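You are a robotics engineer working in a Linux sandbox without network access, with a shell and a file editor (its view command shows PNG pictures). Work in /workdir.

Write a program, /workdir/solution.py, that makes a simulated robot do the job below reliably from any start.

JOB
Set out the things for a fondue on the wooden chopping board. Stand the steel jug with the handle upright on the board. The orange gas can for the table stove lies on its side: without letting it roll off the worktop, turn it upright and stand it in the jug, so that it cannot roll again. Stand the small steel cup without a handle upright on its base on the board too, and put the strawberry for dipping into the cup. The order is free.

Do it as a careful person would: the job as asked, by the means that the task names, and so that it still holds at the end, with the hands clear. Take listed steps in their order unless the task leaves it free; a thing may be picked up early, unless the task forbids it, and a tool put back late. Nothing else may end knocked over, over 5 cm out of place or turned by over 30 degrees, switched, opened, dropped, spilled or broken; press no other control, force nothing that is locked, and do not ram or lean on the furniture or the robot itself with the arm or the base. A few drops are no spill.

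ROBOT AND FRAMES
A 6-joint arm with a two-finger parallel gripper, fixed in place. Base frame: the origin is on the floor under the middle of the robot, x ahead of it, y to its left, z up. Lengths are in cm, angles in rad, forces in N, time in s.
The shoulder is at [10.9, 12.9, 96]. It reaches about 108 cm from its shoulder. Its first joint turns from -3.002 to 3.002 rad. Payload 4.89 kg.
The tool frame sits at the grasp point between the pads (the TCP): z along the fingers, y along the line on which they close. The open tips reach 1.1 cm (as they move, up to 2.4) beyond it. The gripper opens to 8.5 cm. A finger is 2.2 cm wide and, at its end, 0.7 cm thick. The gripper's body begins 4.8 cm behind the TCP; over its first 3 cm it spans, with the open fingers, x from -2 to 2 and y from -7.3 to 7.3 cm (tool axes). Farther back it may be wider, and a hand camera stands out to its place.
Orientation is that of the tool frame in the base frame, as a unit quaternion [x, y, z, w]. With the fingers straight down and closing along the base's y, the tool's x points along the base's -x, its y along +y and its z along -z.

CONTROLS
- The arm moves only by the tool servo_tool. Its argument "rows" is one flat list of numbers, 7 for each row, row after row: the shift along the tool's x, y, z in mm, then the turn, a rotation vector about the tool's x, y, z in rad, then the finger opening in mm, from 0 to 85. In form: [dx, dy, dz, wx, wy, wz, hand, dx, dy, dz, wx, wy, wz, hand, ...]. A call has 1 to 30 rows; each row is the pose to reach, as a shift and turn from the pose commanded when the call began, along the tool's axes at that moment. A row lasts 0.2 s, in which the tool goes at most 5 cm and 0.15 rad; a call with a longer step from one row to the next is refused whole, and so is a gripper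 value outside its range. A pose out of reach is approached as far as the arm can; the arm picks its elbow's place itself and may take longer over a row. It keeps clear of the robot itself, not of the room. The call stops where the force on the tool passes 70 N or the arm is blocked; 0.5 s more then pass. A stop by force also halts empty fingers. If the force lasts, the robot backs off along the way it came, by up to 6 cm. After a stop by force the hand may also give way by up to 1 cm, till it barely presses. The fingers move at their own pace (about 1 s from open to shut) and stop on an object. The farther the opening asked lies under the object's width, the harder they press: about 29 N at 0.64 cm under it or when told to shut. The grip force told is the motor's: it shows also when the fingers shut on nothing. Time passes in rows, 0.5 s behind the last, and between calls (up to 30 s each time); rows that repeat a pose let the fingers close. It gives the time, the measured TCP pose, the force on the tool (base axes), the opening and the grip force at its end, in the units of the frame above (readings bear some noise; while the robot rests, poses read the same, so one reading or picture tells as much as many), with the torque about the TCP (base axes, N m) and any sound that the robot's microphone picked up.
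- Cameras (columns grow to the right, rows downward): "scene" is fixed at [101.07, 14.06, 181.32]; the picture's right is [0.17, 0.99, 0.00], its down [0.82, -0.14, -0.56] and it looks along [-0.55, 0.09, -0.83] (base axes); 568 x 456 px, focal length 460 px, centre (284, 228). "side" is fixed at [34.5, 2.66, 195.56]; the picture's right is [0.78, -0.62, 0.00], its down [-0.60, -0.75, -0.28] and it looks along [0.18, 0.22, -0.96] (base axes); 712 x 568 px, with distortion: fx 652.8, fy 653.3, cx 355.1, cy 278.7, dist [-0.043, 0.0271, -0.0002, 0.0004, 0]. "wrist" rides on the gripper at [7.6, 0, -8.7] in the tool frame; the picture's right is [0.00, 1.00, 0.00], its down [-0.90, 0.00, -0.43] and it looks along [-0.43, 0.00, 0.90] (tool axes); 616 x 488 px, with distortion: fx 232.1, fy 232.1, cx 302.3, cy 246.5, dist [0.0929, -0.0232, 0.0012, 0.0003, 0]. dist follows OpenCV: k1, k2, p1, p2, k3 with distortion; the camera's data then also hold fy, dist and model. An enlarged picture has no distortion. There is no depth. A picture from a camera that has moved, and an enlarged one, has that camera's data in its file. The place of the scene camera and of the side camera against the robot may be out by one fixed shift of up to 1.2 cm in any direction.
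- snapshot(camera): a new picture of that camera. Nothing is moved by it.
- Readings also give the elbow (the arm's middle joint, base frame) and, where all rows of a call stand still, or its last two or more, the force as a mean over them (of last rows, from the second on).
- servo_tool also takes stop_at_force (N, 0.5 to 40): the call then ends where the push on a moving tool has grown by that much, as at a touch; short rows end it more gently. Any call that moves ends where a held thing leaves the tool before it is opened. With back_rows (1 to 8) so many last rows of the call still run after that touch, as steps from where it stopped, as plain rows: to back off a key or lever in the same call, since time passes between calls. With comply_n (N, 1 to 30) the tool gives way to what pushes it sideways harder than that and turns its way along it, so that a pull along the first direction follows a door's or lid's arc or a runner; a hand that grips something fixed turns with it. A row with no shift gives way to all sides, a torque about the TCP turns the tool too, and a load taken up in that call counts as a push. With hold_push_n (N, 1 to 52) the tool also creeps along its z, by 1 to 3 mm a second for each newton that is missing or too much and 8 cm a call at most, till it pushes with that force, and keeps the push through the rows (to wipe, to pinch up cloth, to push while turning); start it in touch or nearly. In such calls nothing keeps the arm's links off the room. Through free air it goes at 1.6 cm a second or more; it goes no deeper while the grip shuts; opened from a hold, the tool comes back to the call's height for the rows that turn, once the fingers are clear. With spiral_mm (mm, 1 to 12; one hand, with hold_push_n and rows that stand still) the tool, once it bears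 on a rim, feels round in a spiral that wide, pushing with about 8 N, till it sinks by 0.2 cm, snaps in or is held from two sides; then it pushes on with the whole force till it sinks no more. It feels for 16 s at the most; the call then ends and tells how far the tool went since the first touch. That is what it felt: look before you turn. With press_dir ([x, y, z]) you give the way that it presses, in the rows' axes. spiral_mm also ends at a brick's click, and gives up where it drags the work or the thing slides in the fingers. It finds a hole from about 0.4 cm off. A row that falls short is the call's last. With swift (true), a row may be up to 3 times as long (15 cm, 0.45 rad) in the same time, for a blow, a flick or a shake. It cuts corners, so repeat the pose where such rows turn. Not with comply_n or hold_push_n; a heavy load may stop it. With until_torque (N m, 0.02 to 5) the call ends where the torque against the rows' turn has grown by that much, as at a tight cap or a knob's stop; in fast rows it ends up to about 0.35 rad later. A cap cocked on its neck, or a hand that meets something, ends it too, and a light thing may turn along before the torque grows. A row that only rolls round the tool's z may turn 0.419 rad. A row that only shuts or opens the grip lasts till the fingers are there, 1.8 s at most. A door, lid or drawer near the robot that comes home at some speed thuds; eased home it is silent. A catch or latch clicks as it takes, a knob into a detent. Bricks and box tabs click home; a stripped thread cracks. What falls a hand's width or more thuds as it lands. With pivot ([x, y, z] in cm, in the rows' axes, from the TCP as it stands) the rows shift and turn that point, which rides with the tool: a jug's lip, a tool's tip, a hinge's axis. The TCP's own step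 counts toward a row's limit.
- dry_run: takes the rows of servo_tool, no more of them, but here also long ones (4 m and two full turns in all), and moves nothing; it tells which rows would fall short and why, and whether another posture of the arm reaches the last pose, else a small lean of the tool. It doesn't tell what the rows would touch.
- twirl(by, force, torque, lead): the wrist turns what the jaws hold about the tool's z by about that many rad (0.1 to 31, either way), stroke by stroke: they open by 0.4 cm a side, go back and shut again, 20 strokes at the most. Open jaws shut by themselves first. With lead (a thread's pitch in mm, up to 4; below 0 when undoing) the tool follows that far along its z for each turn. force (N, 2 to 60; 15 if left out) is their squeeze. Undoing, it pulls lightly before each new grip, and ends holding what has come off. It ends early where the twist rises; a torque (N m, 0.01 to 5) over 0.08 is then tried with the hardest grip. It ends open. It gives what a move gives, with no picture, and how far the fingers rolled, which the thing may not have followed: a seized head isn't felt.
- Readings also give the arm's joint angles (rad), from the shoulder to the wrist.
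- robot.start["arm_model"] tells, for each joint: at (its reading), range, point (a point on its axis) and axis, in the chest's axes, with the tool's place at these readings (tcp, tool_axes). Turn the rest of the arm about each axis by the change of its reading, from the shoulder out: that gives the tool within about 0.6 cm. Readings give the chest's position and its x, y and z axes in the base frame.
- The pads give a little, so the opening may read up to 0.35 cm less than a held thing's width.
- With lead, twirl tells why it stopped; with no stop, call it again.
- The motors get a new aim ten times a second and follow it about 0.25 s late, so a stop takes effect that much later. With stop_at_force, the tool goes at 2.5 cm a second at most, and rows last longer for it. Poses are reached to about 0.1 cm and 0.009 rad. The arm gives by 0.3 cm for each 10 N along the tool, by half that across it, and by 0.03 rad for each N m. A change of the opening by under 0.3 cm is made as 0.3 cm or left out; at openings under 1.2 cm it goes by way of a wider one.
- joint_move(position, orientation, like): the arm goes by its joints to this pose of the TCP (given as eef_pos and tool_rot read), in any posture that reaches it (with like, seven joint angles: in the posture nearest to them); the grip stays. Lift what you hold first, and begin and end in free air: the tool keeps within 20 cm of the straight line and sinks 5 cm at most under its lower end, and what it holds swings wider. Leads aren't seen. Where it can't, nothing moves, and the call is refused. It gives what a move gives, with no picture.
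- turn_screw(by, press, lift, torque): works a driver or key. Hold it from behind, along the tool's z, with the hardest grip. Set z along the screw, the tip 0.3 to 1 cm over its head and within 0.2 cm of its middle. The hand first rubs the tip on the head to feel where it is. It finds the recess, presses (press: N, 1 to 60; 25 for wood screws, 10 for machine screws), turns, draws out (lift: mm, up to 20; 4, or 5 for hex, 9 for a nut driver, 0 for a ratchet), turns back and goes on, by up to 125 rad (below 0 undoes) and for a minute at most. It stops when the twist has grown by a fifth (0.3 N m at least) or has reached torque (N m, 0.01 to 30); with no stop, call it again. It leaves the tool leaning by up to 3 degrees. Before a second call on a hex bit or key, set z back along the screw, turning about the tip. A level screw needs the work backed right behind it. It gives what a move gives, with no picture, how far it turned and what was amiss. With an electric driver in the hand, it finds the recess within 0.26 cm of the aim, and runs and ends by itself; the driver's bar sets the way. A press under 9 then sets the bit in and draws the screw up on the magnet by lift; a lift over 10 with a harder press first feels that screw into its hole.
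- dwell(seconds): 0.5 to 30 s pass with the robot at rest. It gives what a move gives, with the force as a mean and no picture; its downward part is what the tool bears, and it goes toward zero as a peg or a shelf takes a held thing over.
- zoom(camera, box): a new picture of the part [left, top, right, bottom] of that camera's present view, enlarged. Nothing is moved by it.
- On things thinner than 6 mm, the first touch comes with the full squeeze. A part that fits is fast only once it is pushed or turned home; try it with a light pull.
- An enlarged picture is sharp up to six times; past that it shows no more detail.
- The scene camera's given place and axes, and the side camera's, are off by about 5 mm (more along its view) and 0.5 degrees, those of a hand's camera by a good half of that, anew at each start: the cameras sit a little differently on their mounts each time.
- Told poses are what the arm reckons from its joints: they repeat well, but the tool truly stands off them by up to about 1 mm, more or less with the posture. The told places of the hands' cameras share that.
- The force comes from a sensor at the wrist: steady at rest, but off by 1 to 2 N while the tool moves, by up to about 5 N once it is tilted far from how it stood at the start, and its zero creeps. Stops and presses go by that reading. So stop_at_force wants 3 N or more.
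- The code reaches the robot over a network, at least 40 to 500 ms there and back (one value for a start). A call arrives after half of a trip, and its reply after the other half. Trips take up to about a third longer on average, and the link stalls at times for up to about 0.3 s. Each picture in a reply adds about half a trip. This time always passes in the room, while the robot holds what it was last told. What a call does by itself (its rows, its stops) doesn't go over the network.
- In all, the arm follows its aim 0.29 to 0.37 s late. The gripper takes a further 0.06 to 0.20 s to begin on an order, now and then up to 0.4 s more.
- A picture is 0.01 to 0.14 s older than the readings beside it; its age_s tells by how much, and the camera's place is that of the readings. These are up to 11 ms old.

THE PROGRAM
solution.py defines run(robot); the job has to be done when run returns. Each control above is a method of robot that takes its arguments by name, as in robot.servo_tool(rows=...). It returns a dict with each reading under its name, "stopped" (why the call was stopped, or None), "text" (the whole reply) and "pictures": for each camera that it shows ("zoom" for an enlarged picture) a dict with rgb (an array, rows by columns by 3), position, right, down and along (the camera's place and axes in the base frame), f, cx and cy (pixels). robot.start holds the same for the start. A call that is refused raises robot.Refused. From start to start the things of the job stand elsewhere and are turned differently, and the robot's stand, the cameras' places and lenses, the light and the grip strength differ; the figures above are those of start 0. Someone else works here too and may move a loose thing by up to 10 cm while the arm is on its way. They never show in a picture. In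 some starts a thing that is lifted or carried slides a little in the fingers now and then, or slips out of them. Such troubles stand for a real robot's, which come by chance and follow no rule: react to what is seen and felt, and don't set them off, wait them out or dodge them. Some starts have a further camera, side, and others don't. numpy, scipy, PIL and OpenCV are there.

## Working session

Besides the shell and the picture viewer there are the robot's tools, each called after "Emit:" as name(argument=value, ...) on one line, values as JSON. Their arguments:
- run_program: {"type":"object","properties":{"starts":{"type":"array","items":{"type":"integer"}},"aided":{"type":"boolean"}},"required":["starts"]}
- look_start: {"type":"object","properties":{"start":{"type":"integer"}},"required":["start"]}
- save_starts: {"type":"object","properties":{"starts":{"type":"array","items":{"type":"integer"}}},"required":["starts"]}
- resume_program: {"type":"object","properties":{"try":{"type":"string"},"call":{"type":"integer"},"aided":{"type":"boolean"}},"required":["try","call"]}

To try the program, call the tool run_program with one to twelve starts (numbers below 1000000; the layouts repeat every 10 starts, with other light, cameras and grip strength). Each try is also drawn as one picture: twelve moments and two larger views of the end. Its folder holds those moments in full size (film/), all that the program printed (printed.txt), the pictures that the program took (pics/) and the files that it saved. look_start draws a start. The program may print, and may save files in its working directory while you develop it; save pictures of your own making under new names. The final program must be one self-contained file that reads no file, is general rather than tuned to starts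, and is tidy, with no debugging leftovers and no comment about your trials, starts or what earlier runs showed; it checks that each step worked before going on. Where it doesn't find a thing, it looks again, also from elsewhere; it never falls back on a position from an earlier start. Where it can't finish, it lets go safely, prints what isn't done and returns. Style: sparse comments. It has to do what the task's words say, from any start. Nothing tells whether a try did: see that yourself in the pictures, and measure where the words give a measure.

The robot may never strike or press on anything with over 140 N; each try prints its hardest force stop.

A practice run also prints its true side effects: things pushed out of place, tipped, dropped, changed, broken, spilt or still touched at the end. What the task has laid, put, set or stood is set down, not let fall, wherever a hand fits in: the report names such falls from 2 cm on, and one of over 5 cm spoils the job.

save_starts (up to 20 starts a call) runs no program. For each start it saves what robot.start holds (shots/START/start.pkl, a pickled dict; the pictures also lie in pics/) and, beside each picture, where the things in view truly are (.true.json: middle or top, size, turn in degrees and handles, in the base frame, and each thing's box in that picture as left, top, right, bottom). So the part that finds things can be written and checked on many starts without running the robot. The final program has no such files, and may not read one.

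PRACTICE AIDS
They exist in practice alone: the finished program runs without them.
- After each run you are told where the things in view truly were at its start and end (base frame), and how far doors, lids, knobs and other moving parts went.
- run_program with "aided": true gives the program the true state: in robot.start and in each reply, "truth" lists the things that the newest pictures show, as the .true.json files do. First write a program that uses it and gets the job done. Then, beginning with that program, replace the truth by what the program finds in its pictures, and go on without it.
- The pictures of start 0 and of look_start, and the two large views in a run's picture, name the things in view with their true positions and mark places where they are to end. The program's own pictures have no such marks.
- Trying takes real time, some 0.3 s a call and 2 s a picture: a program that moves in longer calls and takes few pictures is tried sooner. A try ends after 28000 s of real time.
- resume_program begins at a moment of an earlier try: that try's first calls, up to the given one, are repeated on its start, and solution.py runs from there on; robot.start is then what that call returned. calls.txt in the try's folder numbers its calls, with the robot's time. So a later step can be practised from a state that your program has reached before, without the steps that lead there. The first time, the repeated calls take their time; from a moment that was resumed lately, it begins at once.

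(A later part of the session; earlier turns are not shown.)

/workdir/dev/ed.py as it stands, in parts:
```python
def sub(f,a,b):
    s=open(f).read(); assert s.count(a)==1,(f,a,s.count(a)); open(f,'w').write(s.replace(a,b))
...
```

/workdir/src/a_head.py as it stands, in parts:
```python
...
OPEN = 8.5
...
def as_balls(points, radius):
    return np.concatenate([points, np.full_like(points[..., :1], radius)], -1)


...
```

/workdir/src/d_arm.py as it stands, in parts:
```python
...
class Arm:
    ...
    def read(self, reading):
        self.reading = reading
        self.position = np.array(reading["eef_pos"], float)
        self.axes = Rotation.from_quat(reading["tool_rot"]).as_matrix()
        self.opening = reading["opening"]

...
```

```bash
cd /workdir; cat src/d_arm.py
```

```text
# ---------------------------------------------------------------- the arm

class Arm:
    def __init__(self, robot):
        self.robot = robot
        self.read(robot.start)
        self.grip = OPEN
        self.mount = np.zeros(6)
        model = robot.start["arm_model"]
        points, axes = np.array(model["point"], float), np.array(model["axis"], float)
        self.base = points[0] + robot.start["chest position"]
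        self.upper, self.fore = (np.linalg.norm(np.cross(points[b] - points[a], axes[1])) for a, b in ((1, 3), (3, 4)))
        self.offset = (points[5] - points[0]) @ axes[1]
        self.link = (points[6] - points[5]) @ unit(np.cross(axes[6], axes[1]))
        self.hand = (np.array(model["tcp"]) - points[5]) @ axes[6]

    def read(self, reading):
        self.reading = reading
        self.position = np.array(reading["eef_pos"], float)
        self.axes = Rotation.from_quat(reading["tool_rot"]).as_matrix()
        self.opening = reading["opening"]

    @property
    def pose(self):
        yaw = bearing(self.axes[:, 1]) - np.pi / 2
        return self.posed(self.position, yaw, np.arctan2(self.axes[:, 2] @ heading(yaw), -self.axes[2, 2]))

    def azimuth(self, point):
        return bearing(point[:3] - self.base)

    def posed(self, position, yaw, tilt=0.0):
        """A pose whose yaw is counted so that no move winds the wrist through its stop."""
        neutral = self.azimuth(position) - np.arcsin(min(self.offset / apart(position, self.base), 1))
        return np.array([*position, neutral + wrap(yaw - neutral), tilt])

    def posture(self, poses):
        """How much reach is to spare at each pose, in cm, and balls that fill the arm there."""
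        axes = tool_axes(poses[:, 3], poses[:, 4])
        wrist = poses[:, :3] - self.hand * axes[..., 2] - self.base
        radius = np.hypot(wrist[:, 0], wrist[:, 1])
        side = heading(bearing(wrist) - np.arcsin(np.minimum(self.offset / radius, 1)) + np.pi / 2)
        link = np.cross(axes[..., 2], side)
        end = wrist - self.link * unit(link) - self.offset * side
        span = np.linalg.norm(end, axis=1, keepdims=True)
        roll = np.arctan2((side * axes[..., 0]).sum(1), (side * axes[..., 1]).sum(1))
        along = (span ** 2 + self.upper ** 2 - self.fore ** 2) / (2 * span)
        elbow = (along * end + np.sqrt(np.maximum(self.upper ** 2 - along ** 2, 0)) * np.cross(end, side)) / span
        swing = (side * axes[..., 2]).sum(1)
        stretch = span[:, 0] - 24, self.upper + self.fore - 0.8 - span[:, 0], radius - self.offset - 8
        wrist_stops = 20 * (2.75 - np.abs(roll)), 25 * (swing + 0.8), 25 * (0.92 - swing)
        mast = np.maximum(elbow[:, 0] - 6, elbow[:, 1] + 8)
        centres = [wrist, wrist + 4 * axes[..., 2], end + self.offset * side, end + self.offset * side / 2]
        centres += [elbow + (end - elbow) * k for k in np.linspace(0, 1, 6)]
        centres += [elbow * k + self.offset * side for k in (0.6, 0.8, 1.0)]
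        return np.min([*stretch, *wrist_stops, mast], 0), as_balls(self.base + np.stack(centres, 1), 5.5)

    def raised(self, pose, height):
        """The pose lifted towards a height, as far as the arm reaches."""
        ladder = np.array([shifted(pose, UP * rise) for rise in np.linspace(0, max(height - pose[2], 0), 20)])
        able = np.append(self.posture(ladder)[0] > 0.5, False)
        return ladder[np.argmax(able[:-1] & ~able[1:])]

    def servo(self, poses, **options):
        shifts = (poses[:, :3] - self.position) @ self.axes * 10
        twists = Rotation.from_matrix(self.axes.T @ tool_axes(poses[:, 3], poses[:, 4])).as_rotvec()
        rows = np.column_stack([shifts, twists, [self.grip * 10] * len(poses)])
        self.read(self.robot.servo_tool(rows=np.vstack([rows, rows[-1]]).ravel().tolist(), **options))
        return self.reading["stopped"]

    def move(self, *poses, step=4.0, touch=None):
        """Goes through the poses. Gives "touch" or "slip" if that ended the move early."""
        options = {} if touch is None else {"stop_at_force": touch}
        path = spaced([self.pose, *poses], step)
        parts = [path[first:first + 24] for first in range(0, len(path), 24)]
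        for part in parts + [path[-1:]]:
            if part is not parts[0] and len(part) == 1 and self.is_at(part[0], 0.15, 0.02):
                continue
            if np.linalg.norm(part[0, :3] - self.position) > 4.8 or np.abs(part[0] - self.pose)[3:].max() > 0.14:
                break
            stopped = self.servo(part, **options)
            if stopped and "held thing" in stopped:
                return "slip"
            if stopped and touch is not None:
                return "touch"
            if stopped:
                raise Setback(stopped)
        if not self.is_at(path[-1], 0.5):
            raise Setback("the arm fell short of a pose")
        return None

    def is_at(self, pose, distance, angle=0.05):
        error = self.pose - pose
        return np.linalg.norm(error[:3]) < distance and np.abs(error[3:]).max() < angle

    def set_grip(self, opening, rows=2):
        self.grip = opening
        self.read(self.robot.servo_tool(rows=[0, 0, 0, 0, 0, 0, float(opening) * 10] * rows))

    def squeeze(self):
        forces = [self.robot.dwell(seconds=0.5)["gripper_force"] for _ in range(3)]
        return np.mean(forces + [self.reading["gripper_force"]])

    def look(self, held=None):
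        """A picture from the hand. The fingers block its view, as do `held` balls in the tool frame."""
        balls = finger_balls(self.opening) if held is None else np.vstack([finger_balls(self.opening), held])
        picture = self.robot.snapshot(camera="wrist")["pictures"]["wrist"]
        return View(picture, placed(balls, self.position, self.axes)).remount(self.mount)

    def unmasked(self, view):
        return View(view.picture).remount(self.mount)

    def look_closely(self, view, point, half):
        column, row = view.project(point)
        reach = half * view.focal[0] / np.linalg.norm(point - view.eye)
        box = np.clip([column - reach, row - reach, column + reach, row + reach], 0, view.rgb.shape[1::-1] * 2)
        picture = self.robot.zoom(camera="wrist", box=[int(v) for v in box])["pictures"]["zoom"]
        return View(picture).remount(self.mount)
```

```bash
cd /workdir; cat src/e_job.py
```

```text
# ---------------------------------------------------------------- the job

@dataclass
class Grasp:
    pose: np.ndarray
    opening: float
    widths: tuple  # the least and the most that the fingers read when they hold the thing
    depth: float  # how far back along `way` the fingers are level with the thing's top
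    way: np.ndarray
    final: bool = True  # or else only good for laying the thing where it can be gripped better

    @property
    def hover(self):
        return shifted(self.pose, self.way * (self.depth + LOW_HOVER))


@dataclass
class Load:
    name: str
    thing: object  # as it was when taken
    grasp: Grasp
    balls: np.ndarray  # in the tool frame
    way_out: list


class Job:
    STEPS = {"jug": "the jug is not on the board", "can": "the gas can is not standing in the jug",
             "cup": "the cup is not on the board", "berry": "the strawberry is not in the cup"}
    HOLDERS = {"can": "jug", "berry": "cup"}

    def __init__(self, robot):
        self.robot = robot
        self.arm = Arm(robot)
        self.scene = None
        self.load = None
        self.blocked = []  # grasp poses on the way to which the fingers met something
        self.dropped = set()
        self.surveys = 0
        self.calibrated = False

    # ---- planning

    def loaded_hand(self):
        hand = hand_balls(max(self.arm.opening, self.arm.grip))
        return hand if self.load is None else np.vstack([hand, self.load.balls])

    def rate(self, options, hand, skip=(), spare=0.35):
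        """Of options (cost, poses, result), the best whose path is in reach and clear, with its full cost."""
        lowest, choice = np.inf, None
        for cost, poses, result in sorted(options, key=lambda option: option[0]):
            if cost >= lowest:
                break
            path = np.vstack([poses[0], spaced(poses, 2.0, 0.2)])
            reach, links = self.arm.posture(path)
            if reach.min() < min(spare, reach[0] - 0.2 if self.arm.is_at(path[0], 0.5) else spare):
                continue
            balls = placed(hand, path[:, :3], tool_axes(path[:, 3], path[:, 4]))
            gaps = self.scene.gaps(np.concatenate([balls, links], 1), skip)
            cost += 3 * (np.maximum(1 - gaps / MARGIN, 0) ** 2).sum() + 20 * max(0.6 - gaps[1:].min(), 0)
            cost += 8 * max(spare + 0.5 - reach[1:].min(), 0)
            if cost < lowest and gaps[1:].min() > min(0.1, gaps[0] - 0.1):
                lowest, choice = cost, result
        return lowest, choice

    def cheapest(self, options, hand=None, skip=(), spare=0.35):
        _, choice = self.rate(options, self.loaded_hand() if hand is None else hand, skip, spare)
        if choice is None:
            raise Setback("no clear way for the hand")
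        return choice

    def route(self, goal):
        start = self.arm.pose
        sideways = heading(bearing(goal - start) + np.pi / 2)
        detours = (0, -8, 8, -16, 16) if apart(start, goal) > 6 else (0,)
        options = []
        for height in np.arange(min(start[2], goal[2]), max(start[2], self.scene.worktop + 44) + 1, 1.5):
            first, last = self.arm.raised(start, height), self.arm.raised(goal, height)
            for detour in detours:
                via = self.arm.raised(shifted((first + last) / 2, detour * sideways), height)
                poses = np.array([start, first, via, last, goal])
                length = np.linalg.norm(np.diff(poses[:, :3], axis=0), axis=1).sum()
                options.append((0.05 * length + (0.02 if self.load is None else 0.25) * via[2], poses, poses[1:]))
        return self.cheapest(options, spare=0.0)

    def travel(self, goal):
        for _ in range(4):
            slipped = self.arm.move(*self.route(goal), step=4.0 if self.load is None else 1.5)
            if self.load is not None:
                self.check_hold()
            if not slipped:
                return
        raise Setback("the load keeps slipping")

    def upright(self, foot, up, spot, yaw):
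        """The pose at which a load stands on a spot, given its foot and its up in the tool frame."""
        tilt = np.arctan2(-up[0], -up[2])
        return self.arm.posed(spot - tool_axes(yaw, tilt) @ foot, yaw, tilt)

    def turn_cost(self, pose):
        return 0.4 * abs(pose[3] - self.arm.azimuth(pose)) + 0.4 * abs(pose[3] - self.arm.pose[3])

    # ---- looking

    def overview(self, azimuth, radius, height, tilt=0.0):
        """A picture from high above everything."""
        goal = self.arm.posed(at_height(self.arm.base + radius * heading(azimuth), height - 12), azimuth, tilt)
        goal = self.arm.raised(goal, height)
        if self.scene is None:
            self.arm.move(self.arm.raised(self.arm.pose, height), goal)
        else:
            self.travel(goal)
        return self.arm.look()

    def set_up(self):
        """Finds the board and all else, then calibrates the hand camera over the board."""
        arm, pictures = self.arm, self.robot.start["pictures"]
        area, height = Map(arm.base, 90, 1.5), arm.base[2] - 3
        scores, _ = area.bars([View(pictures["scene"]), View(pictures["wrist"])], height, "wood",
                              BOARD_LENGTH / 2, BOARD_WIDTH / 2, 18)
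        _, rough = area.peak(scores, height)
        for swing in (0, -0.5, 0.5, -1.0, -1.5):
            view = self.overview(arm.azimuth(rough) + swing, 50, height + 42)
            board = find_board([view], at_height(view.eye, height))
            if board is not None:
                break
        else:
            raise Setback("the board was not found")
        self.scene = Scene(board)
        views = self.survey()
        self.calibrate(views)
        self.take_stock(views)

    def calibrate(self, views):
        arm, board = self.arm, self.scene.board
        poses = [arm.posed(board.centre + 8 * UP - 7 * heading(yaw), yaw) for yaw in turns(16)]
        self.travel(self.cheapest([(self.turn_cost(pose), [shifted(pose, 20 * UP), pose], pose) for pose in poses]))
        fingers = arm.unmasked(arm.look())

        def outline(p, view):
            if view is fingers:
                points, across, used = finger_outline(arm.position, arm.axes, view.eye)
            else:
                points, across, used = Board(p[:3], p[3]).outline(view.eye)
            return view.as_seen(points, p[4:]), across, used

        spread = [2, 2, 2, 0.1, 0.8, 0.8, 0.8, 0.01, 0.01, 0.01]
        p, support = fit(outline, [*board.centre, board.angle, *np.zeros(6)], spread, views + [fingers], "warmth",
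                         (1.0, 0.7, 0.4, 0.25))
        if support < 0.6:
            raise Setback("the hand camera could not be calibrated")
        self.scene.board, arm.mount, self.calibrated = Board(p[:3], p[3]), p[4:], True
        for view in views:
            view.remount(arm.mount)

    def survey(self):
        """Pictures of the worktop from the board round to straight ahead, and wider if need be."""
        board, shift = self.scene.board, (0, 1, -1)[self.surveys % 3]
        self.surveys += 1
        side = self.arm.azimuth(board.centre)
        fan = np.linspace(side, side - np.copysign(max(abs(side), 0.8), side), 3) + np.copysign(0.1, side) + 0.1 * shift
        height, views = board.centre[2] + 42, []
        for stops in ([(a, 48, 0) for a in fan] + [(a, 68, 0.25) for a in fan[::-1]],
                      [(a, 58, 0.1) for a in np.linspace(2 * fan[0] - fan[1], 2 * fan[2] - fan[1], 6)]):
            views += [self.overview(azimuth, radius + 2 * shift, height, tilt) for azimuth, radius, tilt in stops]
            self.take_stock(views)
            if None not in self.scene.things.values():
                break
        return views

    def take_stock(self, views):
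        middle = np.mean([view.eye for view in views], 0)
        middle += 12 * heading(self.arm.azimuth(middle))
        self.scene.find_clutter(views, middle, 60)
        for name in self.scene.things:
            self.note(name, self.scene.find(name, views, middle, 60), views)

    def note(self, name, thing, views):
        known, self.scene.things[name] = self.scene.things[name], thing
        if name == "jug" and isinstance(thing, Vessel):
            thing.votes = sum((thing.handle_votes(view) for view in views if view.eye[2] > thing.top + 9), np.zeros(120))
            if isinstance(known, Vessel) and known.votes is not None:
                thing.votes += known.votes * (0.8 if apart(known.foot, thing.foot) < 1 else 0.1)

    def sight(self, name, view=None):
        """Finds a thing afresh from where the hand is. Gives how far it lies from where it was."""
        known, view = self.scene.things[name], view or self.arm.look(self.load and self.load.balls)
        found = self.scene.find(name, [view], known.centre, 13)
        if found is None:
            return None
        self.note(name, found, [view])
        return float(np.linalg.norm(found.centre - known.centre))

    def confirm(self, name, view=None):
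        moved = self.sight(name, view)
        if moved is None:
            raise Setback(f"the {name} is out of sight")
        return moved

    def review(self, *names):
        """Looks from above whether things are where they were left."""
        middle = np.mean([self.scene.things[name].centre for name in names], 0)
        view = self.overview(self.arm.azimuth(middle), max(apart(middle, self.arm.base), 48), self.scene.worktop + 34)
        for name in names:
            self.confirm(name, view)

    def is_in_place(self, name):
        things = self.scene.things
        thing = things[name]
        if name not in self.HOLDERS:
            return isinstance(thing, Vessel) and self.scene.board.inset(thing.foot) > thing.shape.rim + 0.5
        holder = things[self.HOLDERS[name]]
        if thing is None or not isinstance(holder, Vessel):
            return False
        return apart(thing.centre, holder.foot) < holder.shape.rim - 1

    # ---- taking and leaving

    def home_in(self, name, grasps):
        """Sinks over a thing, looking and correcting, until the open fingers are around it."""
        arm, near, loyalty = self.arm, False, 0
        arm.grip = OPEN
        for _ in range(10):
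            _, grasp = self.best_grasp(name, grasps(self.scene.things[name]), loyalty)
            if grasp is None:
                raise Setback(f"no room to grasp the {name}")
            hover = grasp.hover
            if near and arm.is_at(hover, 0.4, 0.15):
                arm.grip = grasp.opening
                arm.move(hover)
                arm.set_grip(grasp.opening)
                blocked = arm.move(grasp.pose, step=0.5, touch=5)
                if not blocked and (self.sight(name) or 0) < 0.6:
                    return grasp
                self.blocked += [grasp.pose] if blocked else []
                arm.move(hover)
            else:
                self.travel(arm.raised(hover, hover[2] + (0 if near else HIGH_HOVER)))
            if self.confirm(name) < 2:
                near, loyalty = True, loyalty + 4 * near
            else:
                near, loyalty = False, 0
        raise Setback(f"the fingers did not get around the {name}")

    def best_grasp(self, name, grasps, loyalty=0):
        """Cost and grasp. Those that the hand does not hover over yet cost `loyalty` more."""
        options = {}
        for cost, grasp in grasps:
            cost += self.turn_cost(grasp.pose) + loyalty * (not self.arm.is_at(grasp.hover, 0.6, 0.3))
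            cost += 15 * sum(np.linalg.norm(grasp.pose[:4] - pose[:4]) < 1.5 for pose in self.blocked)
            above = self.arm.raised(grasp.hover, grasp.hover[2] + 14)
            cost += 2 * max(grasp.hover[2] + 4 - above[2], 0)
            options.setdefault(grasp.opening, []).append((cost, [above, grasp.hover, grasp.pose], grasp))
        rated = [self.rate(group, hand_balls(opening), [name]) for opening, group in options.items()]
        return min(rated, key=lambda pair: pair[0])

    def take(self, name, grasp):
        arm, thing, in_jug = self.arm, self.scene.things[name], name == "can" and self.is_in_place("can")
        balls = thing.balls()
        balls[:, :3] = (balls[:, :3] - arm.position) @ arm.axes
        self.load, self.scene.things[name] = Load(name, thing, grasp, balls, [grasp.pose]), None
        self.check_hold()
        start, top = arm.pose, arm.raised(arm.pose, arm.position[2] + 5)[2]
        options = []
        for aside in (0, -1.5, 1.5, -2.5, 2.5):
            clear = shifted(start, aside * arm.axes[:, 1] + 2.6 * UP)
            way = [clear, shifted(clear, UP * max(top - clear[2], 0))]
            options.append((0.3 * abs(aside), [start, *way], way))
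        self.load.way_out += [shifted(start, CAN_HOVER * UP)] if in_jug else self.cheapest(options, spare=0.0)
        arm.move(*self.load.way_out[1:], step=1.0)
        self.check_hold()

    def holds(self):
        if self.load.name == "berry":
            view, centre = self.arm.look(), self.arm.position + self.arm.axes @ self.load.balls[0, :3]
            return view.share("red", centre) + view.share("green", centre) > 0.55
        least, most = self.load.grasp.widths
        return least < self.arm.opening < most

    def check_hold(self):
        if not self.holds():
            self.dropped |= {self.load.name} - {"berry"}
            raise Setback(f"the {self.load.name} is not in the fingers")

    def lower(self, pose, early):
        """Lowers the load until it rests, which has to be at most `early` above the pose."""
        for _ in range(3):
            outcome = self.arm.move(shifted(pose, -0.9 * UP), step=0.25, touch=4.5)
            self.check_hold()
            if outcome == "touch" and self.arm.position[2] < pose[2] + 0.8:
                return
        if outcome != "touch" or self.arm.position[2] > pose[2] + early:
            raise Setback(f"the {self.load.name} did not come to rest where it should")

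    def let_go(self, way):
        grasp = self.load.grasp
        self.arm.set_grip(grasp.opening)
        self.dropped.discard(self.load.name)
        self.load = None
        self.arm.move(shifted(self.arm.pose, way * (grasp.depth + LOW_HOVER)), step=1.0)

    def spots(self):
        """Places on the board, each with its distance from the best one for the load.

        The cup keeps to the end that faces the strawberry, so that neither has to pass the jug.
        """
        board, origin = self.scene.board, self.scene.things["berry"] or self.load.thing
        along, across = heading(board.angle), heading(board.angle + np.pi / 2)
        along *= np.sign((origin.centre - board.centre) @ along)
        across *= np.sign((board.centre - self.arm.base) @ across)
        best = board.centre + (6 * across - 3 * along if self.load.name == "jug" else 12 * along)
        spots = [board.centre + a * along + b * across for a, b in product(range(-12, 13, 3), range(-6, 7, 3))]
        return [(apart(spot, best), spot) for spot in spots]

    def set_on_board(self):
        arm, name, thing, grasp = self.arm, self.load.name, self.load.thing, self.load.grasp
        foot, up = np.array([thing.foot - grasp.pose[:3], thing.up]) @ tool_axes(*grasp.pose[3:])
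        options = []
        for (distance, spot), turn in product(self.spots(), turns(12)):
            pose, there = self.upright(foot, up, spot, grasp.pose[3] + turn), thing.moved(spot, turn)
            cost = 0.4 * distance + self.turn_cost(pose)
            if name == "can":
                cost += self.best_grasp(name, [next(self.turning_grasps(there))])[0]
            options.append((cost, [shifted(pose, 8 * UP), shifted(pose, 2.5 * UP)], (pose, there)))
        pose, there = self.cheapest(options)
        self.travel(shifted(pose, 2.5 * UP))
        if name == "berry":
            arm.move(shifted(pose, 0.15 * UP), step=0.3, touch=3)
        else:
            self.lower(pose, 2.8)
        self.let_go(-arm.axes[:, 2] if isinstance(thing, Tipped) else grasp.way)
        self.scene.things[name] = there
        arm.move(arm.raised(arm.pose, arm.position[2] + HIGH_HOVER))
        self.confirm(name)

    def recover(self):
        """Puts back what is still held, and frees the hand."""
        arm, load = self.arm, self.load
        if load is not None and self.holds():
            self.travel(load.way_out[-1])
            arm.move(*load.way_out[-2::-1], step=0.3, touch=4.5)
            self.let_go(load.grasp.way)
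        elif load is not None and arm.is_at(load.grasp.pose, 1.0):
            self.let_go(load.grasp.way)
        self.load = None
        arm.move(arm.raised(arm.pose, self.scene.worktop + 24), step=0.5, touch=8)
        arm.grip = OPEN

    def withdraw(self):
        """Sets down what is held, where it came from or else right here, and lifts the hand."""
        try:
            self.recover()
        except Setback:
            if self.load is not None:
                self.arm.move(shifted(self.arm.pose, UP * (self.scene.worktop + 2 - self.arm.position[2])),
                              step=0.3, touch=4.5)
                self.let_go(-self.arm.axes[:, 2])
            self.recover()

    # ---- the jug and the cup

    def vessel_grasps(self, vessel):
        return self.righting_grasps(vessel) if isinstance(vessel, Tipped) else self.rim_grasps(vessel)

    def rim_grasps(self, vessel):
        top = at_height(vessel.foot, vessel.top)
        for side in turns(24):
            if vessel.shape is CUP:
                yield 0.0, Grasp(self.arm.posed(top - 0.8 * UP, side), OPEN, CUP_WIDTHS, 0.8 + fingertip(OPEN), UP)
            off_balance = 0.0 if vessel.handle is None else abs(wrap(side - vessel.handle - np.pi))
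            point = top + (vessel.shape.rim - 0.07) * heading(side) - RIM_GRIP * UP
            for quarter, tilt in product((-np.pi / 2, np.pi / 2), (0.0, 0.25, 0.5)):
                pose = self.arm.posed(point + 2.4 * tilt * UP, side + quarter, tilt)
                yield 8 + 1.5 * off_balance + 8 * tilt, Grasp(pose, 3.2, WALL_WIDTHS, RIM_GRIP + 2.7, UP)

    def righting_grasps(self, vessel):
        """Grasps at the mouth of a tipped vessel, leaning halfway between how it lies and how it will stand."""
        pitch = np.arcsin(vessel.up[2])
        for lean, way_round in product((0.8, 0.6, 1.0), (0, 1)):
            yaw, tilt = bearing(vessel.up) + np.pi * way_round, (pitch - lean) * (-1) ** way_round
            back = -tool_axes(yaw, tilt)[:, 2]
            if vessel.shape is CUP:
                pose = self.arm.posed(vessel.mouth - 1.5 * vessel.up, yaw, tilt)
                yield 6 * abs(lean - 0.8), Grasp(pose, OPEN, CUP_WIDTHS, 5.0, back)
            for side in (-1, 1) if lean > 0.7 else ():
                point = vessel.mouth + side * (vessel.shape.rim - 0.2) * vessel.left - 0.6 * vessel.up + 0.3 * UP
                beside_handle = vessel.roll is not None and side * np.cos(vessel.roll) > 0
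                cost = 14 - 6 * lean + 6 * beside_handle
                yield cost, Grasp(self.arm.posed(point, yaw, tilt), 3.2, WALL_WIDTHS, 4.5, back)

    def place_vessel(self, name):
        grasp = self.home_in(name, self.vessel_grasps)
        self.arm.set_grip(0)
        self.take(name, grasp)
        self.set_on_board()

    # ---- the gas can

    def turning_grasps(self, can):
        """Grasps near the nozzle, leaning so that the hand stays above the can once it is upright."""
        yaws = turns(24) if can.standing else [bearing(can.axis)]
        leans = (0.55, 0.45, 0.35, 0.25, 0.7)
        for yaw, lean, opening, rise in product(yaws, leans, (OPEN, 7.7, 7.2), (0.0, 0.5)):
            tilt = (np.pi / 2 if can.standing else np.arcsin(can.axis[2])) - lean
            pose = self.arm.posed(can.base + CAN_GRIP * can.axis + rise * UP, yaw, tilt)
            way = -tool_axes(yaw, tilt)[:, 2] if can.standing else UP
            cost = 8 * abs(lean - 0.55) + 4 * rise + 8 * (OPEN - opening)
            yield cost, Grasp(pose, opening, CAN_WIDTHS, 5.5, way)

    def can_grasps(self, can):
        """Those for turning it and, as a last resort, those for moving it out of a tight place."""
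        yield from self.turning_grasps(can)
        for along, turn, tilt, opening in product((3, 5, 7, 9, 11, 13), (0, np.pi), (0, -0.4, 0.4), (7.7, 7.2)):
            if not can.standing:
                pose = self.arm.posed(can.base + along * can.axis + 0.3 * UP, bearing(can.axis) + turn, tilt)
                cost = 50 + 2 * abs(along - 8) + 5 * abs(tilt) + 8 * (OPEN - opening)
                yield cost, Grasp(pose, opening, CAN_WIDTHS, 5.5, UP, final=False)

    def can_in_hand(self, view, believed):
        """The can in the tool frame, as the picture shows it."""
        position, axes = self.arm.position, self.arm.axes

        def held(p):
            axis = np.array([-np.sin(p[0]), p[3], -np.cos(p[0])])
            return Can(p[1] * np.array([axis[2], 0, -axis[0]]) + [0, p[2], 0] - CAN_GRIP * axis, unit(axis))

        def outline(p, view):
            can = held(p)
            points, across, used = Can(position + axes @ can.base, axes @ can.axis).outline(view.eye)
            return points, across, used & (np.arange(len(used)) % 30 < 19) & (np.arange(len(used)) < 60)

        tilt = np.arctan2(-believed.axis[0], -believed.axis[2])
        fits = [fit(outline, [tilt + lean, 0, 0, 0], [0.3, 1.0, 0.2, 0.02], [view], "redness", (0.8, 0.4, 0.2), 0.1)
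                for lean in (0, -0.2, 0.2, -0.4, 0.4, 0.6)]
        p, support = max(fits, key=lambda pair: pair[1])
        if support < 0.5:
            raise Setback("the can does not sit in the fingers as it should")
        return held(p)

    def poses_in_jug(self, held):
        floor = self.scene.things["jug"].foot + VESSEL_FLOOR * UP
        return [self.upright(held.base, held.axis, floor, yaw) for yaw in self.arm.pose[3] + turns(24)]

    def way_into_jug(self, held):
        options = []
        for pose in self.poses_in_jug(held):
            back = shifted(pose, -tool_axes(*pose[3:])[:, 2] * 7)
            options.append((abs(pose[3] - self.arm.pose[3]), [shifted(pose, (CAN_HOVER + 1) * UP), pose, back], pose))
        return self.cheapest(options, hand_balls(OPEN), ["jug"])

    def look_past(self, held):
        """A picture with the can in the hand, and the can as it shows there."""
        arm = self.arm
        view = arm.look(as_balls(held.core(), CAN_RADIUS + 0.5))
        held = self.can_in_hand(arm.unmasked(view), held)
        self.load.balls = held.balls()
        return view, held

    def seek_jug(self, held):
        """Sights the jug from beside it, where the can in the hand does not hide it."""
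        misses = 0
        for _ in range(6):
            options = []
            for pose, aside in product(self.poses_in_jug(held), (-9, 9)):
                above, ahead = shifted(pose, CAN_HOVER * UP), heading(pose[3])
                stand = shifted(above, aside * np.cross(UP, ahead) - (7 + 3 * misses) * ahead)
                cost = 2 * self.turn_cost(stand) + (-1) ** misses * 0.1 * apart(stand, self.arm.position)
                options.append((cost, [above, stand], stand))
            self.travel(self.cheapest(options))
            view, held = self.look_past(held)
            jug = self.scene.things["jug"]
            found = self.scene.find("jug", [view], jug.foot, 13)
            if found is None:
                misses += 1
            elif apart(found.foot, jug.foot) > 0.7:
                jug.foot = found.foot
            elif self.is_in_place("jug"):
                return held
            else:
                break
        raise Setback("the jug is not ready for the can")

    def place_can(self):
        arm = self.arm
        grasp = self.home_in("can", self.can_grasps)
        arm.set_grip(0)
        can = self.scene.things["can"]
        held = Can((can.base - arm.position) @ arm.axes, can.axis @ arm.axes)
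        self.take("can", grasp)
        if not grasp.final:
            return self.set_on_board()
        held = self.seek_jug(held)
        for _ in range(3):
            inside = self.way_into_jug(held)
            self.travel(shifted(inside, CAN_HOVER * UP))
            before, held = held, self.look_past(held)[1]
            if np.linalg.norm(held.base - before.base) < 0.4:
                break
        self.lower(inside, 2.8)
        self.let_go(-arm.axes[:, 2])
        self.scene.things["can"] = Can(self.scene.things["jug"].foot + VESSEL_FLOOR * UP, UP)
        self.review("jug", "can")

    # ---- the strawberry

    def berry_grasps(self, berry):
        for turn, opening, tilt in product(turns(24), (4.6, 3.8), (0.0, 0.3)):
            yaw = berry.angle + turn
            pose = self.arm.posed(berry.centre - tool_axes(yaw, tilt)[:, 2] * (fingertip(2.8) - 0.55), yaw, tilt)
            askew = berry.askew(yaw)
            if askew < 0.3 or opening > 4:
                cost = 12 * askew ** 2 + 40 * (askew > 0.3) + 10 * tilt + 8 * (4.6 - opening)
                yield cost, Grasp(pose, opening, None, 2.0, UP, final=askew < 0.5)

    def gauge_berry(self):
        """The strawberry's reach to either side along the closing line, from the TCP."""
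        arm, berry = self.arm, self.scene.things["berry"]
        view = arm.look_closely(arm.look(), berry.centre, 4.5)
        red, green = berry_pixels(view, berry.centre)
        if len(red) < 100:
            raise Setback("the berry is out of sight")
        rays = view.rays(np.vstack([red, green])) @ arm.axes
        eye = (view.eye - arm.position) @ arm.axes
        distance = np.linalg.norm(((berry.centre - view.eye) @ arm.axes)[[0, 2]])
        return np.percentile(eye[1] + distance * rays[:, 1] / np.hypot(rays[:, 0], rays[:, 2]), [0.05, 99.95])

    def pinch(self, width):
        """Closes in steps too fine to bruise, each from a wider opening, until the pads touch."""
        for opening in np.arange(width + 0.2, width - 0.3, -0.015):
            self.arm.set_grip(opening + 0.35, 1)
            self.arm.set_grip(opening)
            if self.arm.squeeze() > 0.3:
                return
        self.arm.set_grip(width + 1.2)
        raise Setback("the fingers did not touch the berry")

    def put_into_cup(self):
        arm, width = self.arm, self.arm.grip

        def over_cup(gap, yaw):
            cup = self.scene.things["cup"]
            return arm.posed(at_height(cup.foot, cup.top + fingertip(width) + gap), yaw)

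        options = [(self.turn_cost(over_cup(0, yaw)), [over_cup(5, yaw), over_cup(-CUP_DIP, yaw)], yaw)
                   for yaw in arm.pose[3] + turns(24)]
        yaw, gap = self.cheapest(options, skip=["cup"]), 4.5
        for _ in range(7):
            self.travel(over_cup(gap, yaw))
            moved = self.sight("cup")
            if moved is not None and moved < 0.15 and gap < 4.5:
                break
            gap = min(gap + 5, 16) if moved is None else 2.0 if moved < 2 else 4.5
        else:
            raise Setback("the hand did not get over the cup")
        for dip, slack in ((CUP_DIP, 0.32), (2.0, 0.6), (1.7, 0.9)):
            arm.move(over_cup(2.0, yaw))
            arm.move(over_cup(-dip, yaw), step=0.3, touch=3)
            inside = arm.position[2] < over_cup(-1.55, yaw)[2]
            if inside:
                arm.set_grip(width + slack, 4)
                arm.set_grip(width)
            arm.move(over_cup(4.5, yaw), step=1.0)
            if not self.holds():
                return
            self.confirm("cup")
        raise Setback("the berry did not get into the cup")

    def place_berry(self):
        arm = self.arm
        grasp = self.home_in("berry", self.berry_grasps)
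        left, right = self.gauge_berry()
        arm.move(shifted(arm.pose, arm.axes[:, 1] * (left + right) / 2))
        self.pinch(right - left)
        self.take("berry", grasp)
        if not grasp.final:
            return self.set_on_board()
        self.put_into_cup()
        self.load, self.scene.things["berry"] = None, Berry(self.scene.things["cup"].centre)
        arm.grip = OPEN
        self.review("cup", "berry")

    # ---- all of it

    def left_to_do(self):
        return [name for name in self.STEPS if self.scene is None or name in self.dropped or not self.is_in_place(name)]

    def next_step(self, tries):
        left = self.left_to_do()
        ready = [name for name in left
                 if self.scene.things[name] is not None and self.HOLDERS.get(name) not in left and tries[name] < 6]
        return min(ready, key=lambda name: tries[name] // 2, default=None)

    def carry_out(self):
        steps = {"jug": lambda: self.place_vessel("jug"), "can": self.place_can,
                 "cup": lambda: self.place_vessel("cup"), "berry": self.place_berry}
        tries, searches, reviews, unsure = dict.fromkeys(steps, 0), 0, 0, False
        for _ in range(26):
            try:
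                if not self.calibrated:
                    self.set_up()
                elif unsure:
                    self.withdraw()
                    self.survey()
                name, unsure = self.next_step(tries), False
                if name is not None:
                    tries[name] += 1
                    steps[name]()
                elif not self.left_to_do() and reviews < 2:
                    reviews += 1
                    self.review(*steps)
                    if not self.left_to_do():
                        return
                elif self.left_to_do() and searches < 3:
                    searches, unsure = searches + 1, True
                else:
                    return
            except (Setback, self.robot.Refused) as trouble:
                print(f"Setback: {trouble}.")
                unsure = True
        if self.scene is not None:
            self.withdraw()


def run(robot):
    job = Job(robot)
    try:
        job.carry_out()
    except (Setback, robot.Refused) as trouble:
        print(f"Stopping: {trouble}.")
    for name in job.left_to_do():
        print(f"Not done: {Job.STEPS[name]}.")
```

```bash
cd /workdir; cat dev/h3.py; cat dev/t1.py; cat dev/ed.py; cat dev/wrap.py; cat dev/build.sh; cat dev/x20.py; ls runs | tail -30
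```

```text
exec(open('dev/t1.py').read())
for run in ['019_start30','019_start31','019_start32','019_start33','019_start34','019_start36','019_start37','018_start28','019_start29']:
    job,L,T=job_from(run); sc=job.scene; can=sc.things['can']; jug=sc.things['jug']
    t=time.time(); c,g=job.best_grasp('jug',job.vessel_grasps(jug)); print(run,'jug %.1f'%c,g.pose,'%.2fs'%(time.time()-t))
    job.load=Load('jug',jug,g,None,[]); d,spot=min(job.spots(),key=lambda s:s[0]); job.load=None
    sc.things['jug']=jug.moved(spot,0)
    c,g=job.best_grasp('can',job.can_grasps(can)); print('    can %.1f'%c,g.pose,g.opening,g.final,'spot',spot,'r %.0f'%apart(spot,job.arm.base))
    out=[]
    sc.things['can']=None
    for lean in (0.7,0.55,0.45,0.35,0.25):
        ax=tool_axes(0.,-lean); held=Can(np.array([-14.,0,0])@ax,np.array([1.,0,0])@ax)
        job.load=Load('can',can,g,held.balls(),[]); n=m=0
        for pose in job.poses_in_jug(held):
            back=shifted(pose,-tool_axes(*pose[3:])[:,2]*7)
            n+=job.rate([(0,[shifted(pose,(CAN_HOVER+1)*UP),pose,back],1)],hand_balls(OPEN),['jug'])[1] is not None
            for aside in(-9,9):
                above,ahead=shifted(pose,CAN_HOVER*UP),heading(pose[3]); stand=shifted(above,aside*np.cross(UP,ahead)-7*ahead)
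                m+=job.rate([(0,[above,stand],1)],job.loaded_hand())[1] is not None
        out.append((lean,n,m))
    print('    ',out)
import sys,time; sys.path.insert(0,'/workdir/dev')
from data import *; from sheet import sheet
import glob,os
exec(''.join(open(f).read() for f in sorted(glob.glob('/workdir/src/*.py'))))
def V(e,mount=None,block=True):
    v=View(e['pic'],placed(finger_balls(e['open']),e['p'],e['R']) if block else None)
    return v if mount is None else v.remount(mount)
def draw(v,pts,im=None,col=(0,255,0),k=2):
    if im is None: im=cv2.resize(v.rgb[...,::-1],None,fx=k,fy=k,interpolation=cv2.INTER_CUBIC)
    for p in v.project(pts): cv2.circle(im,(int(round((p[0]+.5)*k-.5)),int(round((p[1]+.5)*k-.5))),1,col,-1)
    return im
np.set_printoptions(precision=2,suppress=True,linewidth=200)
Vessel.__repr__ = lambda s: 'V(%s h%s)' % (np.round(s.foot, 2), None if s.votes is None else round(np.degrees(s.handle)))
def job_from(run):
    import pickle,re
    L,T=load2(run); s=int(run.split('start')[1])
    class R: start=pickle.load(open(f'/workdir/shots/{s%10}/start.pkl','rb'))
    job=Job(R); txt=open(f'/workdir/runs/{run}/log.txt').read()
    m=re.search(r'< calibrate \(Board\(centre=array\(\[(.*?)\]\), angle=np.float64\((.*?)\)',txt)
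    job.scene=Scene(Board(np.array([float(x) for x in m[1].split(',')]),float(m[2])))
    job.arm.mount=L[9]['mount']
    job.take_stock([V(L[i],job.arm.mount) for i in range(1,7)])
    return job,L,T
def sub(f,a,b):
    s=open(f).read(); assert s.count(a)==1,(f,a,s.count(a)); open(f,'w').write(s.replace(a,b))
def between(f,a,z,b):
    s=open(f).read(); assert s.count(a)==1,(a,s.count(a)); i=s.index(a); j=s.index(z,i) if z else len(s); open(f,'w').write(s[:i]+b+s[j:])
a,b,c,d,e=['/workdir/src/'+n for n in ('a_head.py','b_view.py','c_things.py','d_arm.py','e_job.py')]


# ======== development harness
import pickle as _pk, time as _tm, traceback as _tb
_LOG = open('log.txt', 'w'); _PICS = []; _STATE = {}; _T0 = _tm.time()
def say(*a):
    print(*[np.round(x, 2).tolist() if isinstance(x, (np.ndarray, float, np.floating)) else x for x in a], file=_LOG); _LOG.flush()
class _Robot:
    def __init__(s, r): s.r = r; s.start = r.start; s.Refused = r.Refused; s.n = 0; s.t0 = _tm.time(); s.last = r.start
    def __getattr__(s, k):
        def call(**kw):
            s.n += 1
            if s.n > 450 or _tm.time() - s.t0 > 1400: raise RuntimeError('watchdog')
            o = getattr(s.r, k)(**kw)
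            if 'eef_pos' in o and k != 'dwell' and not o.get('pictures'):
                say('  #%d' % s.n, k, len(kw.get('rows', [])) // 7, kw.get('stop_at_force', ''), 't', o['time'], o['eef_pos'], 'op', o['opening'], o['gripper_force'], 'F', o.get('mean force', o['wrist_force']), (o['stopped'] or '')[:40], o.get('sound', '') or ('SOUND ' + o['text'][-120:] if 'thud' in o['text'] else ''))
            if o.get('pictures'):
                a = _STATE['job'].arm
                _PICS.append(dict(n=s.n, pic=list(o['pictures'].values())[0], truth=o.get('truth'), p=a.position, R=a.axes, open=a.opening, mount=a.mount.copy(), load=_STATE['job'].load and _STATE['job'].load.name))
                say('  #%d' % s.n, k, 'pic', len(_PICS) - 1)
            return o
        return call
def _trace(cls, name, show=lambda s, r: r):
    f = getattr(cls, name)
    def g(s, *a, **k):
        say('>', name, *[x for x in a if isinstance(x, (str, float, int, np.ndarray))], '[w%d c%d]' % (_tm.time() - _T0, _tm.process_time()))
        try: r = f(s, *a, **k)
        except Setback as e:
            say('<', name, 'SETBACK', e); raise
        say('<', name, show(s, r)); return r
    setattr(cls, name, g)
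np.set_printoptions(precision=2, suppress=True, linewidth=250)
_fit = fit
def fit(*a, **k):
    r = _fit(*a, **k); say('     fit', a[4], r[0], r[1]); return r
for _n in ('travel', 'home_in', 'take', 'holds', 'lower', 'let_go', 'recover', 'can_in_hand', 'gauge_berry', 'pinch', 'way_into_jug', 'seek_jug', 'review', 'set_on_board', 'put_into_cup'): _trace(Job, _n)
_trace(Job, 'best_grasp', lambda s, r: r) if 0 else None
_trace(Job, 'take_stock', lambda s, r: (s.scene.things, np.array(s.scene.clutter)[-5:, :2].round(1).tolist()))
_trace(Job, 'sight', lambda s, r: (r, s.scene.things[s._nm]))
_sg = Job.sight
def _s(s, name, view=None): s._nm = name; return _sg(s, name, view)
Job.sight = _s
_trace(Job, 'calibrate', lambda s, r: (s.scene.board, s.arm.mount[:3], np.degrees(s.arm.mount[3:])))
_init = Job.__init__
def _i(s, r): _STATE['job'] = s; _init(s, r)
Job.__init__ = _i
_run = run
def run(robot):
    try: _run(_Robot(robot))
    finally:
        for e in _PICS: e['pic'] = dict(e['pic'], rgb=cv2.imencode('.png', e['pic']['rgb'])[1])
        _pk.dump(_PICS, open('log.pkl', 'wb'))
Vessel.__repr__ = lambda s: 'V(%s h%s)' % (np.round(s.foot, 2), None if s.votes is None else round(np.degrees(s.handle)))
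#!/bin/bash
cd /workdir; if [ "$1" = final ]; then cat src/*.py > solution.py; else cat src/*.py dev/wrap.py $1 > solution.py; fi; python3 -m py_compile solution.py; wc -l solution.py

DEPTH=2.0
def _vg(self, vessel):
    top = at_height(vessel.foot, vessel.top)
    for side in turns(24):
        off_balance = abs(wrap(side - vessel.handle - np.pi))
        for quarter, tilt in product((-np.pi / 2, np.pi / 2), (0.0,)):
            pose = self.arm.posed(top + (vessel.shape.rim - 0.07) * heading(side) - DEPTH * UP, side + quarter, tilt)
            yield 8 + 1.5 * off_balance + 6 * tilt, Grasp(pose, 3.2, 0.6, DEPTH+2.7, UP)
Job.vessel_grasps=_vg
def _travel(self, goal):
    for _ in range(4):
        slipped = self.arm.move(*self.route(goal), step=4.0 if self.load is None else 1.0)
        if self.load is not None:
            self.check_hold()
        if not slipped:
            return
Job.travel=_travel
def _co(self):
    self.set_up()
    try: self.place_vessel('jug')
    except Setback as e:
        print('setback',e, self.arm.reading['text'][:400])
        self.arm.look(); self.robot.snapshot(camera='scene')
        self.robot.dwell(seconds=2)
        self.arm.look(); self.robot.snapshot(camera='scene')
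Job.carry_out=_co
012_start4
012_start6
012_start7
012_start8
012_start9
013_start20
013_start22
014_start0
015_start0
015_start3
016_start22
016_start27
017_start22
017_start26
017_start27
017_start28
018_start26
018_start27
018_start28
018_start29
019_start29
019_start30
019_start31
019_start32
019_start33
019_start34
019_start36
019_start37
020_start33
020_start34
```

```bash
cd /workdir; python3 - <<'EOF'
exec(open('dev/ed.py').read())
sub(d,'''        centres = [wrist, wrist + 4 * axes[..., 2], end + self.offset * side, end + self.offset * side / 2]
        centres += [elbow + (end - elbow) * k for k in np.linspace(0, 1, 6)]
        centres += [elbow * k + self.offset * side for k in (0.6, 0.8, 1.0)]
        return np.min([*stretch, *wrist_stops, mast], 0), as_balls(self.base + np.stack(centres, 1), 5.5)
''','''        slim = [wrist + k * axes[..., 2] for k in (-2, 2, 6)]
        thick = [end + self.offset * side * k for k in (0.5, 1)]
        thick += [elbow + (end - elbow) * k for k in np.linspace(0, 1, 6)]
        thick += [elbow * k + self.offset * side for k in (0.6, 0.8, 1.0)]
        balls = [as_balls(self.base + point, girth) for points, girth in ((slim, 4.4), (thick, 5.5)) for point in points]
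        return np.min([*stretch, *wrist_stops, mast], 0), np.stack(balls, 1)
''')
sub(e,"leans = (0.55, 0.45, 0.35, 0.25, 0.7)\n        for yaw, lean, opening, rise in product(yaws, leans, (OPEN, 7.7, 7.2), (0.0, 0.5)):","leans = {0.55: 0, 0.45: 1, 0.7: 1.2, 0.35: 10}  # and their costs\n        for yaw, lean, opening, rise in product(yaws, leans, (OPEN, 7.7, 7.2), (0.0, 0.5)):")
sub(e,"cost = 8 * abs(lean - 0.55) + 4 * rise","cost = leans[lean] + 4 * rise")
EOF
python3 dev/h3.py
```

```text
019_start30 jug 8.8 [ 66.32  25.39 100.56  -0.79   0.  ] 0.06s
    can 13.1 [52.24 51.5  94.34 -0.78 -0.45] 8.5 True spot [38.26 39.39 93.12] r 51
     [(0.7, 14, 23), (0.55, 10, 16), (0.45, 7, 12), (0.35, 2, 5), (0.25, 1, 2)]
019_start31 jug 8.7 [ 78.39  16.98 100.49  -0.79   0.  ] 0.06s
    can 9.0 [64.26 43.15 93.72 -0.78 -0.45] 8.5 True spot [40.99 37.74 92.99] r 51
     [(0.7, 15, 25), (0.55, 12, 18), (0.45, 8, 12), (0.35, 2, 6), (0.25, 1, 3)]
019_start32 jug 8.5 [ 58.24  40.38 100.53   0.     0.  ] 0.06s
    can 4.7 [52.87 61.82 93.71 -0.78 -0.44] 8.5 True spot [30.88 44.61 92.92] r 51
     [(0.7, 13, 20), (0.55, 9, 14), (0.45, 7, 10), (0.35, 2, 3), (0.25, 1, 3)]
019_start33 jug 9.0 [ 78.8   34.84 100.51  -0.79   0.  ] 0.06s
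    can 3.8 [54.71 42.67 93.7  -0.79 -0.54] 8.5 True spot [32.99 42.37 92.89] r 50
     [(0.7, 13, 21), (0.55, 8, 14), (0.45, 7, 12), (0.35, 3, 4), (0.25, 0, 2)]
019_start34 jug 8.7 [ 76.4   17.13 100.54   0.79   0.  ] 0.06s
    can 5.3 [56.23 51.19 93.81 -0.78 -0.44] 8.5 True spot [33.73 43.09 93.06] r 51
     [(0.7, 14, 22), (0.55, 9, 14), (0.45, 7, 13), (0.35, 4, 5), (0.25, 0, 2)]
019_start36 jug 10.8 [ 84.83  24.86 101.07  -0.79   0.25] 0.06s
    can 5.8 [70.65 51.03 93.74 -0.78 -0.44] 8.5 True spot [43.92 43.84 92.95] r 58
     [(0.7, 17, 25), (0.55, 13, 18), (0.45, 11, 15), (0.35, 7, 11), (0.25, 2, 9)]
019_start37 jug 9.5 [ 85.06  16.54 100.56   0.     0.  ] 0.09s
    can 12.6 [53.42 52.66 93.74 -0.78 -0.44] 8.5 True spot [42.84 42.79 92.98] r 56
     [(0.7, 18, 26), (0.55, 13, 18), (0.45, 11, 15), (0.35, 5, 9), (0.25, 1, 7)]
018_start28 jug 8.8 [ 59.08  25.18 100.49  -0.79   0.  ] 0.06s
    can 5.9 [45.01 51.4  93.67 -0.78 -0.44] 8.5 True spot [31.31 39.7  92.87] r 47
     [(0.7, 12, 20), (0.55, 7, 12), (0.45, 5, 10), (0.35, 2, 4), (0.25, 0, 1)]
019_start29 jug 8.8 [ 82.5   19.32 100.51   1.05   0.  ] 0.06s
    can 6.8 [64.62 57.09 93.92 -0.79 -0.44] 8.5 True spot [40.05 41.44 93.14] r 54
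     [(0.7, 17, 24), (0.55, 13, 17), (0.45, 8, 14), (0.35, 4, 8), (0.25, 1, 4)]
```

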